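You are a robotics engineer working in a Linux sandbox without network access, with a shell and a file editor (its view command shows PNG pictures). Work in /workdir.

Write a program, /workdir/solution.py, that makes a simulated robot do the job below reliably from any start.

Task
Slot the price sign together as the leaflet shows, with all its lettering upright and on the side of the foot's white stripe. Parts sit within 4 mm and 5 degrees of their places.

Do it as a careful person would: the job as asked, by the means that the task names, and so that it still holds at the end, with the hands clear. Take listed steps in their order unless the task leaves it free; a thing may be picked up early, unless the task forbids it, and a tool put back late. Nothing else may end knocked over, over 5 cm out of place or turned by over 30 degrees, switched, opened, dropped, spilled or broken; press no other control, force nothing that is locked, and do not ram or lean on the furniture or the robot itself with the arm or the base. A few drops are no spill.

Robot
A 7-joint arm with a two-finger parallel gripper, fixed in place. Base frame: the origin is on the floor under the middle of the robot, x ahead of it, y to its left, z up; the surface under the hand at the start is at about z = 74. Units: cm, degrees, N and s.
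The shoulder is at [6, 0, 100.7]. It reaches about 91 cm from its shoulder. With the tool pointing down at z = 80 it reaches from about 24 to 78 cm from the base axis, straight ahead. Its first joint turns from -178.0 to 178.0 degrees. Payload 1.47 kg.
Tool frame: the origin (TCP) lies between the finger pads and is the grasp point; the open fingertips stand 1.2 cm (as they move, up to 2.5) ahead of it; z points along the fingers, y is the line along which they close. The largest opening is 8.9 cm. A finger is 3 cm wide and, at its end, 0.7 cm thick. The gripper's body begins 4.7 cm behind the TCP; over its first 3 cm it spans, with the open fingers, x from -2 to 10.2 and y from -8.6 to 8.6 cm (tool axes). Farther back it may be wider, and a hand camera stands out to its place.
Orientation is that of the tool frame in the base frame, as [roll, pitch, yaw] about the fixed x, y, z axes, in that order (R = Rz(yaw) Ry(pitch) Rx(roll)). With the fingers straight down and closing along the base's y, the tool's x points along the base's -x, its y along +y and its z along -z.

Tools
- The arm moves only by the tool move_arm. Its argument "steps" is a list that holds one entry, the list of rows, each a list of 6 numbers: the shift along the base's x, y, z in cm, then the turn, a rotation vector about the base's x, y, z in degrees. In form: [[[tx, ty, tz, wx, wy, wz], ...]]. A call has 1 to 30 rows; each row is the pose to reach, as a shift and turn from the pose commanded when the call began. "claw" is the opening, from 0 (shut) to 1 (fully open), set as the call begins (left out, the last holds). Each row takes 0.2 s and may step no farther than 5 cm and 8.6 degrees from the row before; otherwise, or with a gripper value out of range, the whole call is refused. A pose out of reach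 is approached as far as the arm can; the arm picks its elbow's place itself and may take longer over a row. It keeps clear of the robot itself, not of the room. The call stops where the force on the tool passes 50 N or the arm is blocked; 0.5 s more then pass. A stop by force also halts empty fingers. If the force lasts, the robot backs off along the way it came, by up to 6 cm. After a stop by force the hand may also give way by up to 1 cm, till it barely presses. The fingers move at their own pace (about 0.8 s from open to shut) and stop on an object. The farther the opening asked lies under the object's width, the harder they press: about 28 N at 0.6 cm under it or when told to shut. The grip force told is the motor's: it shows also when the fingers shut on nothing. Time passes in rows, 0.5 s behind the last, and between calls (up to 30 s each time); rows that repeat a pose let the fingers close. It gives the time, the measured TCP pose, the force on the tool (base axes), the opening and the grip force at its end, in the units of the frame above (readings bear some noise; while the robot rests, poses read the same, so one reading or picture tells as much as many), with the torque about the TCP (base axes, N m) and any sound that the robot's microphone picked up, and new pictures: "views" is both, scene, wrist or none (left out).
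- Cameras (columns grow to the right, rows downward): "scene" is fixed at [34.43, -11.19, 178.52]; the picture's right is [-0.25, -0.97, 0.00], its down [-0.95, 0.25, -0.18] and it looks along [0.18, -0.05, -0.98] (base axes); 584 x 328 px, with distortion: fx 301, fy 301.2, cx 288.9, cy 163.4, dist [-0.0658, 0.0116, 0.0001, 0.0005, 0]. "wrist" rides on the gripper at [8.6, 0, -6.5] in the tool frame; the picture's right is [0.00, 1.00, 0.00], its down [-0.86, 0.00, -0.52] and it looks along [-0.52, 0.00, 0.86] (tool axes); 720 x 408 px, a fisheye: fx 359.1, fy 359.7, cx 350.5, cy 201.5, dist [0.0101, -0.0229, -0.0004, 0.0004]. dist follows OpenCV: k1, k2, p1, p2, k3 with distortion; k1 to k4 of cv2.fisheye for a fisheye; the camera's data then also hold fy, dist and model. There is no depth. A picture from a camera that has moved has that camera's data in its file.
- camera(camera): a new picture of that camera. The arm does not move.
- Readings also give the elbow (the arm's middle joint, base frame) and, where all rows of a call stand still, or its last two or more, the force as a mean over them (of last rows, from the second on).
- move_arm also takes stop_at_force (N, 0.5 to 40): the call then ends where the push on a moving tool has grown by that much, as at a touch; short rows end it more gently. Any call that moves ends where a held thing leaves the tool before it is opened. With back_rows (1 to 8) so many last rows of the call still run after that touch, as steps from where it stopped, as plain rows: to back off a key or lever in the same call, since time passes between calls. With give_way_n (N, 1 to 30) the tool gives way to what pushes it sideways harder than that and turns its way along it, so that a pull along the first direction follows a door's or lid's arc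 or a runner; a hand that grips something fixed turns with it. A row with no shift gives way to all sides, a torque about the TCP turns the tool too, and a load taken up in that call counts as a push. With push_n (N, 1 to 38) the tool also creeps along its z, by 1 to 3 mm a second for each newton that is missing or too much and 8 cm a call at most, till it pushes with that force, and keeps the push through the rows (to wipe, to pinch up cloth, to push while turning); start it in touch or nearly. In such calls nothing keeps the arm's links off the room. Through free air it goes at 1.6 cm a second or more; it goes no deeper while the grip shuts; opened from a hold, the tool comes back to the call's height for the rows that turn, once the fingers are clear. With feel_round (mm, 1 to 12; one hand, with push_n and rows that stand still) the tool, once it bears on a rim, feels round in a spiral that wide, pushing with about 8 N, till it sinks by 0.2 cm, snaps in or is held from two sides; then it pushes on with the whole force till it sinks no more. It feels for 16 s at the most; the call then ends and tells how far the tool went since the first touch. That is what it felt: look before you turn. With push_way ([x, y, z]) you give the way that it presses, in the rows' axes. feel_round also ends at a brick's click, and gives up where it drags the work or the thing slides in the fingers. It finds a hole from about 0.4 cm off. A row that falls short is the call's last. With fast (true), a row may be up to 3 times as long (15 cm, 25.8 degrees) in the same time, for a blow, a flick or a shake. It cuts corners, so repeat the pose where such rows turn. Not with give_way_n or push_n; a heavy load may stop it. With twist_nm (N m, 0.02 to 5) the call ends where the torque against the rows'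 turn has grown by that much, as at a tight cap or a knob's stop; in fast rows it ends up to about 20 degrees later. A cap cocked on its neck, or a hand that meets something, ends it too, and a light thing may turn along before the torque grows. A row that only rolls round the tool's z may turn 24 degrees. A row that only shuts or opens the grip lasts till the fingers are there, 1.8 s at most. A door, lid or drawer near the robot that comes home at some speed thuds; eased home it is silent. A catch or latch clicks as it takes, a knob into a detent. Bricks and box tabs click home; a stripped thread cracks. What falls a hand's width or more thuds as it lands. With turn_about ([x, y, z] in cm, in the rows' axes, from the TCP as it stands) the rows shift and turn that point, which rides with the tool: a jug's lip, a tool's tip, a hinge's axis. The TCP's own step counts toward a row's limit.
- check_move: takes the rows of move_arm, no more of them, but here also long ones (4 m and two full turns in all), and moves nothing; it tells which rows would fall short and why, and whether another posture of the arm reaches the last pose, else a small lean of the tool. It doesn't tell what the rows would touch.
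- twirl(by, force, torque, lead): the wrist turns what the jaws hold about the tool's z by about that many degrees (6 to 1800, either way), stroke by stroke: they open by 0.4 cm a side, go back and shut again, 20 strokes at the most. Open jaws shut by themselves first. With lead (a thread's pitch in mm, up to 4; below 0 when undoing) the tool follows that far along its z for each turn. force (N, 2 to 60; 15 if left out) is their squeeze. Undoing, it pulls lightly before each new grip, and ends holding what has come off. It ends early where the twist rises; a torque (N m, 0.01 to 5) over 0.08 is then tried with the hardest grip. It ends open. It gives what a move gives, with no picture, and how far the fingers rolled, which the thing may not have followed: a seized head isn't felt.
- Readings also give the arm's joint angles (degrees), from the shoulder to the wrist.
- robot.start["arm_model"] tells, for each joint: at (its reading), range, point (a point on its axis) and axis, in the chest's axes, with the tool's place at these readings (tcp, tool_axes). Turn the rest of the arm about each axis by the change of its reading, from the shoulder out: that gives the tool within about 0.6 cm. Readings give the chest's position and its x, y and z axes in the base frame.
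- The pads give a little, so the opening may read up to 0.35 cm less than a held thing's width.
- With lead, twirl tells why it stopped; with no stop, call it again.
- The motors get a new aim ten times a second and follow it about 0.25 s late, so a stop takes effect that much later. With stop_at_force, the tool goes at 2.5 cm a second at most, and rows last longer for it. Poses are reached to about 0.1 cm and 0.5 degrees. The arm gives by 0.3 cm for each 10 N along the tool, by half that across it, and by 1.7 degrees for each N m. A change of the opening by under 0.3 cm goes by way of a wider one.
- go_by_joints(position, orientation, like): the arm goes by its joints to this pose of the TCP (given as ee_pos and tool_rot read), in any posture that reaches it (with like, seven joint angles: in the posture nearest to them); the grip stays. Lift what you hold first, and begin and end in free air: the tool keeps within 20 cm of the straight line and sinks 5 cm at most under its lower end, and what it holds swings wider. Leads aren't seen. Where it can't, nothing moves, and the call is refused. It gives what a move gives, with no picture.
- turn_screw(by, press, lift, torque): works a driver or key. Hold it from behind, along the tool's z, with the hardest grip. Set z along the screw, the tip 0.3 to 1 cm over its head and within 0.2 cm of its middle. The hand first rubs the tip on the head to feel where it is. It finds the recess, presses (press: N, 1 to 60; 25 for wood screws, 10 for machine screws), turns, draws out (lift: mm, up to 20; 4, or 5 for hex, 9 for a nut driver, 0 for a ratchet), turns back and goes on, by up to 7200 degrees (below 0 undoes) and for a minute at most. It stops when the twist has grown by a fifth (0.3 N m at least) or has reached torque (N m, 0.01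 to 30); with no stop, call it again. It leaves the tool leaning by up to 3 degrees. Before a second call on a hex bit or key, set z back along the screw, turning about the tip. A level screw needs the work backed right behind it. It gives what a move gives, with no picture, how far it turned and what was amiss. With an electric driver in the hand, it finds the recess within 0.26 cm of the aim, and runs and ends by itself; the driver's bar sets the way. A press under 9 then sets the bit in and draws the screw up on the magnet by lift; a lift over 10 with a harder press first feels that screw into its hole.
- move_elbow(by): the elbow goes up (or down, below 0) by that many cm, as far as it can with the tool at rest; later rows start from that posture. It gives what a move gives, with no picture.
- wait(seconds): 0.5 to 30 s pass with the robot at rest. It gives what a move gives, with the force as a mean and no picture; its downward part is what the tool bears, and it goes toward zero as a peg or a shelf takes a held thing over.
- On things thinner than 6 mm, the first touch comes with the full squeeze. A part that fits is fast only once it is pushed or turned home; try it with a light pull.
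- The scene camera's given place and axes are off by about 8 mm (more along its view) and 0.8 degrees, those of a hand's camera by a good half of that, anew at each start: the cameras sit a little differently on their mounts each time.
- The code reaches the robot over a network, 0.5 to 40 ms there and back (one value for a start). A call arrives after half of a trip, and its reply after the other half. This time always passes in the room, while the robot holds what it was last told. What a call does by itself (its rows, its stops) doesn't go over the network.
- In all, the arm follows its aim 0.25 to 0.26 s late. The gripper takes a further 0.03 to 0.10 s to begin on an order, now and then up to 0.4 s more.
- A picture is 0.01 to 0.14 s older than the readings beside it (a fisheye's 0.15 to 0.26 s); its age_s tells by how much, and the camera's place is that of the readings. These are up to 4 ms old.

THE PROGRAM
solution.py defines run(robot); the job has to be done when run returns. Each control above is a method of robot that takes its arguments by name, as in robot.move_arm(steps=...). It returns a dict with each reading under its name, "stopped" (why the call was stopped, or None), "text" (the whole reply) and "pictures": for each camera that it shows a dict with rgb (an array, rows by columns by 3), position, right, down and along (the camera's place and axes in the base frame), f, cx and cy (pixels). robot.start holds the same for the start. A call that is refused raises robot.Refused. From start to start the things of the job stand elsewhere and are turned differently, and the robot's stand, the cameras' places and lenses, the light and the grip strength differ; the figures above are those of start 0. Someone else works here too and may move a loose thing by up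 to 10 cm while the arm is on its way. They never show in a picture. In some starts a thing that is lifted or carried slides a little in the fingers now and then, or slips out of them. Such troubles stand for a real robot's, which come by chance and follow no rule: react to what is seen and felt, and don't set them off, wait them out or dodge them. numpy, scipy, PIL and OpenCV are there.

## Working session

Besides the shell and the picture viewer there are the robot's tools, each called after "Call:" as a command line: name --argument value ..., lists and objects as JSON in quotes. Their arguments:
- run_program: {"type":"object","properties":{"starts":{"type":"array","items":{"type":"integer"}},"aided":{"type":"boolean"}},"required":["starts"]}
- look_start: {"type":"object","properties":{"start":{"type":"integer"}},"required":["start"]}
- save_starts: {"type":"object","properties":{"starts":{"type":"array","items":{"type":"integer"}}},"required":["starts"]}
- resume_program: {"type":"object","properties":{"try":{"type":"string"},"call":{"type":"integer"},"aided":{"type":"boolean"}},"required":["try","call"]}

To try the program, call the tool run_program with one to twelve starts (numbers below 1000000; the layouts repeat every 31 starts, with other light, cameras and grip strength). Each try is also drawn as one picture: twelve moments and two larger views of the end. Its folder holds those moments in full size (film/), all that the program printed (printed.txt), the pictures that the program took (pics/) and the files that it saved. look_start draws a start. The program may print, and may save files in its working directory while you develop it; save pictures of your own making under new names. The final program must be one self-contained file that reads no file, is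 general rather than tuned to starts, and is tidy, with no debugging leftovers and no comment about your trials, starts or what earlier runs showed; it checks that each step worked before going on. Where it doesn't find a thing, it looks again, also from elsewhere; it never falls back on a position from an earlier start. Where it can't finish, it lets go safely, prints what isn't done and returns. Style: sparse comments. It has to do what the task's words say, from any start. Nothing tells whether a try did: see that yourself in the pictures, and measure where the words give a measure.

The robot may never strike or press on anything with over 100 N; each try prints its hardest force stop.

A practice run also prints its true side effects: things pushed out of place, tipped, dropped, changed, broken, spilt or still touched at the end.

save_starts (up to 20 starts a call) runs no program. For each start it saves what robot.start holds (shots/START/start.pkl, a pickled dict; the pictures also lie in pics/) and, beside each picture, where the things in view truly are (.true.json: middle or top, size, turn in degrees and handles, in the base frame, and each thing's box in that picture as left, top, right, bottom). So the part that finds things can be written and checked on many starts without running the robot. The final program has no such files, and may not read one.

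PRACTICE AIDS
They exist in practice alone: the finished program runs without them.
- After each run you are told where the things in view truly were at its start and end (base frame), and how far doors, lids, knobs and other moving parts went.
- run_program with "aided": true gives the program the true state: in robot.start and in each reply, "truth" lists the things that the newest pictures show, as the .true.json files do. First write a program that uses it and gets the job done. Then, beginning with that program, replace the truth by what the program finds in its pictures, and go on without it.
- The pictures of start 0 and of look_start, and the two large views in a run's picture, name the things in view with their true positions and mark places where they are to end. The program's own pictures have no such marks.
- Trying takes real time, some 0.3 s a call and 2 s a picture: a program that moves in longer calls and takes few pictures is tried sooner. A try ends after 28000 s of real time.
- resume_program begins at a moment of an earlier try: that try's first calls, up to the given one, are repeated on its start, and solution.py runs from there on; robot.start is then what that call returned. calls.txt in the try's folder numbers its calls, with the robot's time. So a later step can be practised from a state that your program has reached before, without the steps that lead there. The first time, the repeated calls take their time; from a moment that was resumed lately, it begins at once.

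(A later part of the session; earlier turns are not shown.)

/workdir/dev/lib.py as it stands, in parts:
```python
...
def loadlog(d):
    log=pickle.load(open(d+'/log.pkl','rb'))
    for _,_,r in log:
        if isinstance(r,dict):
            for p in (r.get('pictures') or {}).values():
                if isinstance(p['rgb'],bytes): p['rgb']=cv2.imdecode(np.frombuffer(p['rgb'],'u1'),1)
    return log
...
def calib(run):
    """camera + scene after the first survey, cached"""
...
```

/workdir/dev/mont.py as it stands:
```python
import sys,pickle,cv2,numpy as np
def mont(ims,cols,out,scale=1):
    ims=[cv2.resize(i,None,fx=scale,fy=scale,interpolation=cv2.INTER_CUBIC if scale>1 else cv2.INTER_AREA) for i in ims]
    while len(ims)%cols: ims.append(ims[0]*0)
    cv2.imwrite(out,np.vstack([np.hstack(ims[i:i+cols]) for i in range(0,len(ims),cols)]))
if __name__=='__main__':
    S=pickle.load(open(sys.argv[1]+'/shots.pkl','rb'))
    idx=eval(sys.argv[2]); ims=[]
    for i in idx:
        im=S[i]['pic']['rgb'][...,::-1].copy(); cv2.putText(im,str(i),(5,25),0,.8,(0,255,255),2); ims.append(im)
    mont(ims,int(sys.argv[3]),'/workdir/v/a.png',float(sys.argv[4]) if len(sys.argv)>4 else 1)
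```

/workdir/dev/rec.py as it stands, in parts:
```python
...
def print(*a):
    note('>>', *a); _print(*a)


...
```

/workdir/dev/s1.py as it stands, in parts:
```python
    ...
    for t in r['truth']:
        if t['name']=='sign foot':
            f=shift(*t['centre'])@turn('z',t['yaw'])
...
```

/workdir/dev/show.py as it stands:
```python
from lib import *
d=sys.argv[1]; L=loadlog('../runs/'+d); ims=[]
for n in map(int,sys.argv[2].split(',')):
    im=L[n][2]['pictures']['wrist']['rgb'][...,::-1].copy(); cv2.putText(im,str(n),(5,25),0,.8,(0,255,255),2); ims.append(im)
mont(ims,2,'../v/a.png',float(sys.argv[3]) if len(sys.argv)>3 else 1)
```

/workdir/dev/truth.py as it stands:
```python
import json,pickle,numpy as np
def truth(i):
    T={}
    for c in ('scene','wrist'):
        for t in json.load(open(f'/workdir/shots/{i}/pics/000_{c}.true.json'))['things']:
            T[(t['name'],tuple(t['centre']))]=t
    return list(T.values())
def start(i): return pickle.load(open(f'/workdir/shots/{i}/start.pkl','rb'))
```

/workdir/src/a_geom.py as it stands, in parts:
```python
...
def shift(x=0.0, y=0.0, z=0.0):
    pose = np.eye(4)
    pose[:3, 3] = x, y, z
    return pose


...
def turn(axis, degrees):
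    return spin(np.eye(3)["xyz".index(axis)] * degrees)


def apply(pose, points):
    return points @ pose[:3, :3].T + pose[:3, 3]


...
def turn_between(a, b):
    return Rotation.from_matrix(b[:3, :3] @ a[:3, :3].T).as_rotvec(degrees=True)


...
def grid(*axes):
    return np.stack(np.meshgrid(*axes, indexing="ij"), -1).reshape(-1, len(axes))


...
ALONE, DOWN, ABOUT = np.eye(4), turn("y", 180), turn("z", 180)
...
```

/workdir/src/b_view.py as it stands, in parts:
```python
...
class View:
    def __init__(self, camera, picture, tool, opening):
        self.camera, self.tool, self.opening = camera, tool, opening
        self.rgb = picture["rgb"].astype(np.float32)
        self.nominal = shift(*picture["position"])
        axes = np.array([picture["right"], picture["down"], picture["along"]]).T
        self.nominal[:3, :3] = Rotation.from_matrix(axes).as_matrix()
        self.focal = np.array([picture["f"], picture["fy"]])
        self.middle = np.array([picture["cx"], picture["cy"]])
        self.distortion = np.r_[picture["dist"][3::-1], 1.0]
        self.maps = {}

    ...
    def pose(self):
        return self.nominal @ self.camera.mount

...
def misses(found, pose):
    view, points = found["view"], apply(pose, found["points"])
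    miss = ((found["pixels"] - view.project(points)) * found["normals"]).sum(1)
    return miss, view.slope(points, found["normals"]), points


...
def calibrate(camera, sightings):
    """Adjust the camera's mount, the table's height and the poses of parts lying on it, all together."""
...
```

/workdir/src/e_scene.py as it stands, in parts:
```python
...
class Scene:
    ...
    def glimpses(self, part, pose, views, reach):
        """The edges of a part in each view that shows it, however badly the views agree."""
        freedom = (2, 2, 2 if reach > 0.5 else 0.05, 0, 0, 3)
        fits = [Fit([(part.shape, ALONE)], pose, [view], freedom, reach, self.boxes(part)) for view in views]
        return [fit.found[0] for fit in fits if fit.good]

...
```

```bash
cd /workdir/dev; grep -n 'PIC' ../runs/013_start8/trace.txt | cut -c1-90 | sed -n 5,45p; python3 - <<'E'
from lib import *
L=loadlog('../runs/013_start8')
print([n for n,(a,b,r) in enumerate(L) if isinstance(r,dict) and r.get('pictures')])
E
```

```text
13:   #10 50.4 move [58.69, -44.5, 85.45] [-180.0, -45.0, 8.3] [-56, 38, 11, 93, 57, 36, -
19:   #15 56.7 move [58.6, -44.57, 77.21] [-180.0, -45.1, 8.3] [-58, 48, 13, 90, 61, 31, -
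25:   #19 67.3 move [64.62, -12.12, 92.73] [180.0, 45.0, -159.0] [-12, 12, -3, 120, 72, 26
45:   #32 83.2 move [58.36, -16.14, 101.99] [179.9, 9.0, -129.1] [-11, 11, -10, 95, 11, 71
51:   #35 91.2 move [58.9, -31.4, 85.04] [179.9, -44.9, 5.3] [-47, 41, -2, 94, -108, -38, 
60:   #43 100.3 move [58.78, -31.44, 77.19] [180.0, -44.9, 5.3] [-52, 49, 3, 96, -97, -34,
71:   #52 112.0 move [67.45, -19.29, 92.74] [-179.9, 45.2, -159.1] [-20, 20, -3, 108, 66, 
91:   #66 129.9 move [58.34, -16.2, 101.99] [-179.9, 9.2, -129.3] [-11, 11, -9, 95, 11, 70
98:   #70 137.9 move [57.83, -36.79, 85.31] [179.9, -45.0, -1.6] [-92, 44, 55, 119, -9, 1,
106:   #77 146.1 move [57.68, -36.97, 77.09] [179.9, -45.0, -1.6] [-86, 54, 47, 116, -12, 
114:   #83 156.5 move [59.57, 2.37, 92.8] [-179.5, 44.9, -158.6] [6, 1, 0, 134, 86, 10, 82
131:   #95 172.4 move [58.32, -16.13, 101.99] [180.0, 9.2, -129.2] [-9, 11, -12, 95, 11, 7
135:   #97 181.0 move [49.3, 22.57, 98.42] [180.0, 7.0, 175.7] [9, -1, 19, 117, -3, 58, -1
138:   #99 185.4 move [60.92, 21.72, 86.66] [-180.0, 0.0, 100.9] [23, 28, -2, 95, 1, 56, -
146:   #106 193.4 move [60.9, 21.69, 80.21] [-180.0, 0.0, 100.9] [22, 34, -1, 97, 1, 48, -
152:   #110 198.9 move [63.9, -3.99, 101.37] [-179.9, 0.1, 111.0] [-14, 21, 13, 82, -5, 77
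167:   #120 220.2 move [58.33, -16.12, 101.99] [179.9, 9.0, -129.2] [-9, 11, -12, 95, 11, 
172:   #122 224.3 move [76.35, 13.66, 86.67] [-175.2, -0.2, -85.8] [17, 55, -13, 51, 11, 6
178:   #127 230.6 move [76.74, 13.99, 80.13] [-175.2, -0.2, -85.7] [17, 60, -13, 53, 12, 6
184:   #131 237.7 move [68.09, -14.79, 101.25] [179.8, -0.3, -68.9] [-17, 36, 7, 59, -4, 8
189:   #133 240.6 move [68.03, -10.27, 105.55] [179.9, -15.8, -44.9] [-2, 20, -4, 80, -9, 
191:   #135 243.4 move [68.0, -14.83, 101.25] [179.8, 0.4, -69.0] [-9, 36, -6, 58, 4, 85, 
195:   #137 246.6 move [67.98, -10.23, 105.53] [-179.8, -16.1, -45.1] [-1, 19, -5, 81, -8,
197:   #139 249.3 move [68.03, -14.91, 101.24] [-179.8, 0.5, -68.7] [-9, 36, -7, 59, 4, 85
206:   #145 255.7 move [68.14, -14.78, 101.23] [179.7, 0.6, -69.2] [-9, 37, -7, 57, 4, 86,
223:   #157 273.7 move [58.3, -16.02, 101.93] [-179.9, 9.1, -129.4] [-8, 11, -13, 95, 11, 
227:   #159 281.5 move [38.49, 20.39, 98.42] [-180.0, 7.1, 176.0] [80, -28, -40, 135, -26,
230:   #161 285.6 move [50.33, 19.8, 86.76] [179.9, 0.1, 100.8] [34, 10, -11, 122, 2, 47, 
235:   #165 290.8 move [50.13, 19.58, 80.19] [179.9, 0.1, 100.9] [33, 17, -9, 125, 4, 37, 
241:   #169 296.5 move [63.94, -3.99, 101.28] [-179.9, 0.0, 110.8] [-14, 21, 13, 82, -5, 7
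259:   #181 320.4 move [58.26, -16.16, 101.95] [179.9, 9.1, -129.1] [-9, 11, -13, 95, 12, 
264:   #183 326.5 move [82.34, 13.98, 85.4] [179.8, -34.8, 4.4] [29, 52, -25, 77, 31, 21, 
274:   #192 336.5 move [82.64, 14.2, 78.99] [179.8, -34.8, 4.7] [27, 59, -22, 74, 34, 16, 
282:   #199 347.3 move [50.29, 19.84, 83.27] [179.8, -35.0, 11.0] [42, 12, -1, 142, 69, -1
302:   #213 367.4 move [49.92, 19.63, 86.64] [180.0, -0.2, -78.8] [47, 10, -23, 122, 5, 47
308:   #218 373.5 move [49.77, 19.48, 80.32] [180.0, -0.2, -79.3] [45, 17, -21, 125, 10, 3
314:   #222 381.1 move [67.97, -14.68, 101.52] [-180.0, -2.6, -69.0] [-7, 33, -7, 63, 2, 8
331:   #233 400.8 move [58.35, -16.07, 101.95] [-179.7, 9.0, -128.8] [-9, 11, -12, 95, 11,
336:   #235 405.1 move [55.46, 20.36, 86.72] [179.8, -0.1, -79.1] [32, 19, -11, 109, 4, 51
342:   #240 411.2 move [55.25, 20.61, 80.17] [179.9, 0.0, -79.6] [32, 25, -10, 112, 6, 42,
348:   #244 417.5 move [63.97, -3.94, 101.31] [-179.8, 0.1, -69.0] [2, 20, -7, 82, 3, 76, 
[0, 2, 4, 6, 8, 10, 15, 19, 32, 35, 43, 52, 66, 70, 77, 83, 95, 97, 99, 106, 110, 120, 122, 127, 131, 133, 135, 137, 139, 145, 157, 159, 161, 165, 169, 181, 183, 192, 199, 213, 218, 222, 233, 235, 240, 244, 254, 256, 264, 268, 280, 282, 289, 293, 295, 297, 299, 303, 305, 307, 309, 311, 313, 315, 317, 319, 321, 323, 325, 327, 329, 331, 333, 335, 337, 339, 341, 343, 345, 347, 349, 351, 353, 355, 357, 359, 361, 363]
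```

```bash
cd /workdir/dev; python3 show.py 013_start8 15,19,95,110,131,169,244,280 0.95
```

```text
(no output)
```

View /workdir/v/a.png

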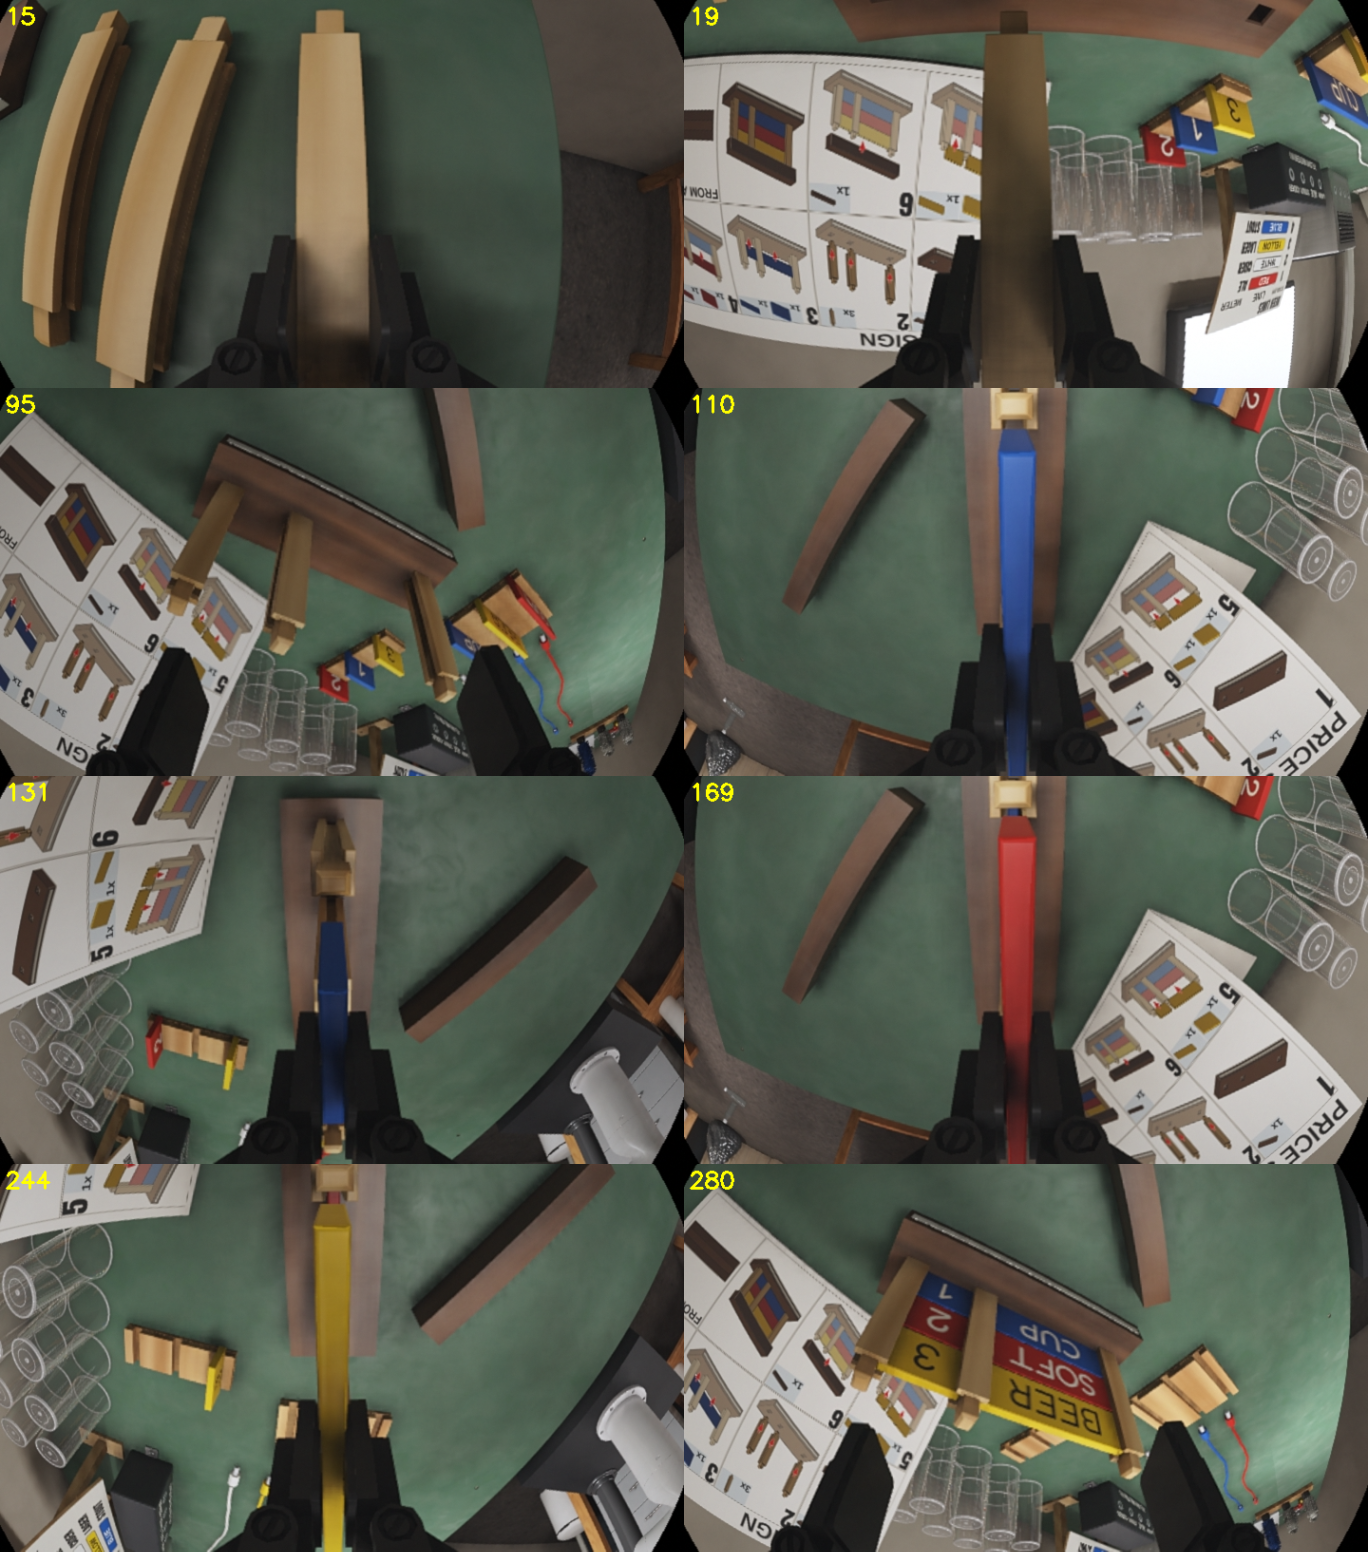

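```bash
cd /workdir/dev; python3 - <<'E'
from lib import *
L=loadlog('../runs/013_start8')
def crop(n,x,y,w=90,h=110,s=6):
    im=L[n][2]['pictures']['wrist']['rgb'][...,::-1][y:y+h,x:x+w]
    return cv2.resize(im,None,fx=s,fy=s,interpolation=cv2.INTER_CUBIC)
mont([crop(110,303,0),crop(131,308,60),crop(95,150,160),crop(95,255,180),crop(95,420,240),crop(15,170,0)],3,'../v/a.png')
E
```

```text
(no output)
```

View /workdir/v/a.png

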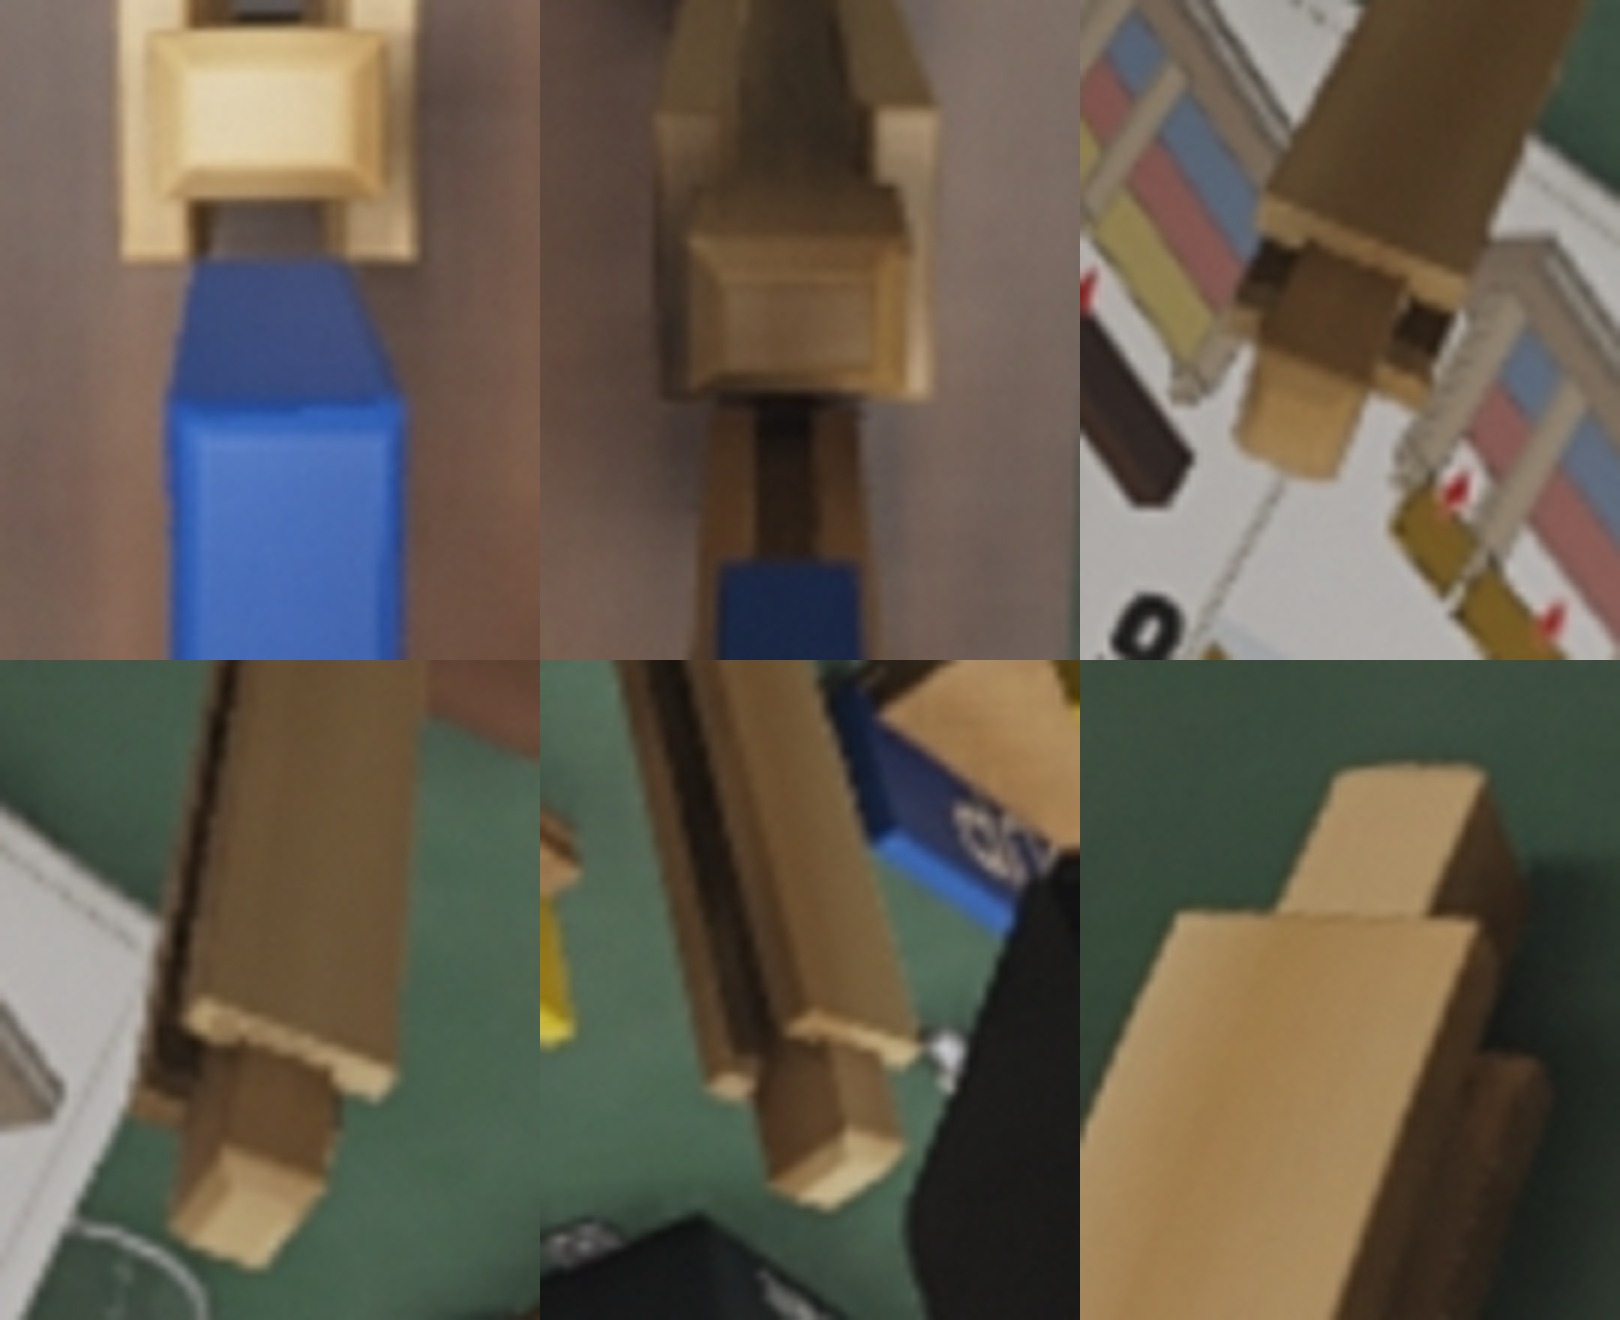

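```bash
cd /workdir/dev; cat > c2.py <<'E'
from lib import *
import copy
def truepose(t):
    P=shift(*t['centre'])@turn('z',t['yaw'])
    if 'upright' in t['name'] and t['tilt']==90: P=P@turn('x',90)
    return P
for run in sys.argv[1:]:
    cam,sc,V=calib(run); L=loadlog('../runs/'+run)
    m0=cam.mount.copy(); t0=cam.table
    print(run,'survey',m0[:3,3],turn_between(ALONE,m0),t0)
    # records: static parts (foot, header, lying uprights) at their first pose
    parts=[sc.foot,sc.header]+sc.uprights
    use={id(p):[] for p in parts}
    for n,v in V.items():
        if L[n][2]['finger_force']>15 or n>300: continue
        for p in parts:
            ok=[t for t in L[n][2]['truth'] if norm(np.array(t['centre'])-p.pose[:3,3])<0.35]
            if ok: use[id(p)].append(v)
    for reach in (0.4,0.3,0.3):
        S=[(p,sc.glimpses(p,p.pose,use[id(p)],reach)) for p in parts]
        calibrate(cam,[s for s in S if s[1]])
    print('   all  ',cam.mount[:3,3],turn_between(ALONE,cam.mount),cam.table,[len(e) for _,e in S])
    for p,e in S:
        t=min(L[0][2]['truth']+L[2][2]['truth']+L[4][2]['truth'],key=lambda t:norm(np.array(t['centre'])-p.pose[:3,3]))
        print('     ',p.name,p.pose[:3,3]-t['centre'],np.array([np.median(abs(misses(f,p.pose)[0][f['weight']>0])) for f in e]))
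E
for r in 013_start1 013_start8; do OMP_NUM_THREADS=1 python3 c2.py $r > /tmp/$r.txt & done; wait; for r in 013_start2 013_start17; do OMP_NUM_THREADS=1 python3 c2.py $r > /tmp/$r.txt & done; wait; cat /tmp/013_*.txt
```

```text
013_start1 survey [-0.52 -0.07  0.29] [ 0.21 -0.19  0.04] 73.91594841866753
   all   [-0.61  0.01  0.32] [ 0.2  -0.07 -0.01] 74.02997418249049 [25, 20, 11, 4, 8]
      foot [-0.04  0.02  0.03] [0.18 0.79 0.55 0.22 0.34 0.14 0.54 0.17 0.3  0.65 0.13 0.58 0.17 0.26 0.56 0.31 0.24 0.13 0.48 0.14 0.17 0.34 0.69 0.3  0.38]
      header [-0.03 -0.03  0.08] [0.18 0.24 0.37 0.33 0.25 0.22 0.27 0.15 0.38 0.2  0.21 0.25 0.23 0.23 0.24 0.27 0.21 0.16 0.26 0.16]
      upright [-0.06 -0.01  0.03] [0.51 0.66 0.56 0.39 0.25 0.53 0.45 0.56 0.54 0.37 0.11]
      upright [ 0.01 -0.03  0.03] [0.79 0.41 0.47 0.25]
      upright [-0.04 -0.06  0.03] [0.48 0.83 0.95 0.34 0.38 0.36 0.35 0.31]
013_start17 survey [0.1  0.04 0.31] [-0.02  0.24  0.1 ] 74.04724652658963
   all   [0.04 0.01 0.35] [-0.05  0.3   0.11] 74.037206381507 [27, 21, 4, 6, 7]
      foot [-0.    0.01  0.04] [0.2  0.17 0.22 0.4  0.18 0.16 0.15 0.19 0.15 0.21 0.17 0.51 0.1  0.49 0.11 0.21 1.26 0.22 0.52 0.34 0.69 0.11 0.19 0.56 0.21 0.15 0.18]
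      header [0.   0.04 0.09] [0.05 0.09 0.07 0.37 0.1  0.14 0.32 0.12 0.11 0.26 0.19 0.16 0.1  0.29 0.07 0.29 0.09 0.08 0.15 0.1  0.24]
      upright [0.02 0.08 0.04] [0.25 0.4  0.27 0.18]
      upright [-0.05  0.04  0.04] [0.22 0.38 0.22 0.35 0.34 0.23]
      upright [-0.04  0.07  0.04] [0.25 0.17 0.46 0.42 0.16 0.35 0.14]
013_start2 survey [-0.06  0.04 -0.16] [-0.2   0.46  0.05] 74.04292617917967
   all   [-0.12  0.01 -0.16] [-0.22  0.51  0.08] 74.07903344629085 [5, 19, 12, 4, 7]
      foot [0.03 0.09 0.08] [0.16 0.21 0.14 0.13 0.15]
      header [-0.02  0.03  0.13] [0.11 0.18 0.12 0.21 0.18 0.34 0.11 0.1  0.14 0.17 0.14 0.2  0.81 0.11 0.1  0.09 0.12 0.22 0.29]
      upright [-0.03  0.06  0.08] [0.38 0.67 0.36 0.28 0.69 0.31 0.21 0.37 0.3  1.22 0.23 0.19]
      upright [-0.03  0.05  0.08] [0.26 0.42 0.29 0.21]
      upright [-0.01  0.1   0.08] [0.37 0.29 0.32 0.29 0.44 0.18 0.2 ]
013_start8 survey [0.   0.12 0.51] [-0.28  0.34  0.31] 74.14414588195065
   all   [-0.04  0.    0.55] [-0.44  0.4   0.31] 74.11429508172374 [21, 17, 7, 3, 6]
      foot [0.11 0.02 0.11] [0.12 0.49 0.22 0.37 0.11 0.1  0.23 0.14 0.09 0.1  0.37 0.14 1.04 0.27 0.14 0.15 0.09 0.1  0.17 0.12 0.33]
      header [0.05 0.05 0.16] [0.19 0.12 0.15 0.27 0.22 0.23 0.21 0.17 0.24 0.2  0.19 0.39 0.18 0.17 0.17 0.15 0.28]
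      upright [ 0.05 -0.01  0.11] [0.3  0.2  0.27 0.35 0.22 0.17 0.31]
      upright [ 0.03 -0.01  0.11] [0.34 0.19 0.21]
      upright [0.08 0.02 0.11] [0.28 0.5  0.4  0.38 0.38 0.23]
```

```bash
cd /workdir/dev; cat > st.py <<'E'
from lib import *
from truth import truth,start
ims=[]
for i in range(31):
    s=start(i); p=s['pictures']['scene']; t=[t for t in truth(i) if t['name']=='sign foot'][0]
    P=shift(*t['centre'])@turn('z',t['yaw'])
    g=grid(np.arange(8,-8,-0.125),np.arange(-17,17,0.125)); pts=apply(P,np.c_[g[:,1],g[:,0],np.full(len(g),1.0)])
    R=np.array([p['right'],p['down'],p['along']]); q=(pts-p['position'])@R.T
    uv,_=cv2.projectPoints(q,np.zeros(3),np.zeros(3),np.array([[p['f'],0,p['cx']],[0,p['fy'],p['cy']],[0,0,1.]]),np.array(p['dist'],float))
    im=cv2.remap(p['rgb'][...,::-1].copy(),uv.reshape(128,272,2).astype('f4'),None,cv2.INTER_CUBIC)
    cv2.putText(im,f"{i} {t['yaw']:.0f}",(2,14),0,.5,(0,255,255),1); ims.append(im)
mont(ims,5,'../v/a.png')
E
python3 st.py
```

```text
(no output)
```

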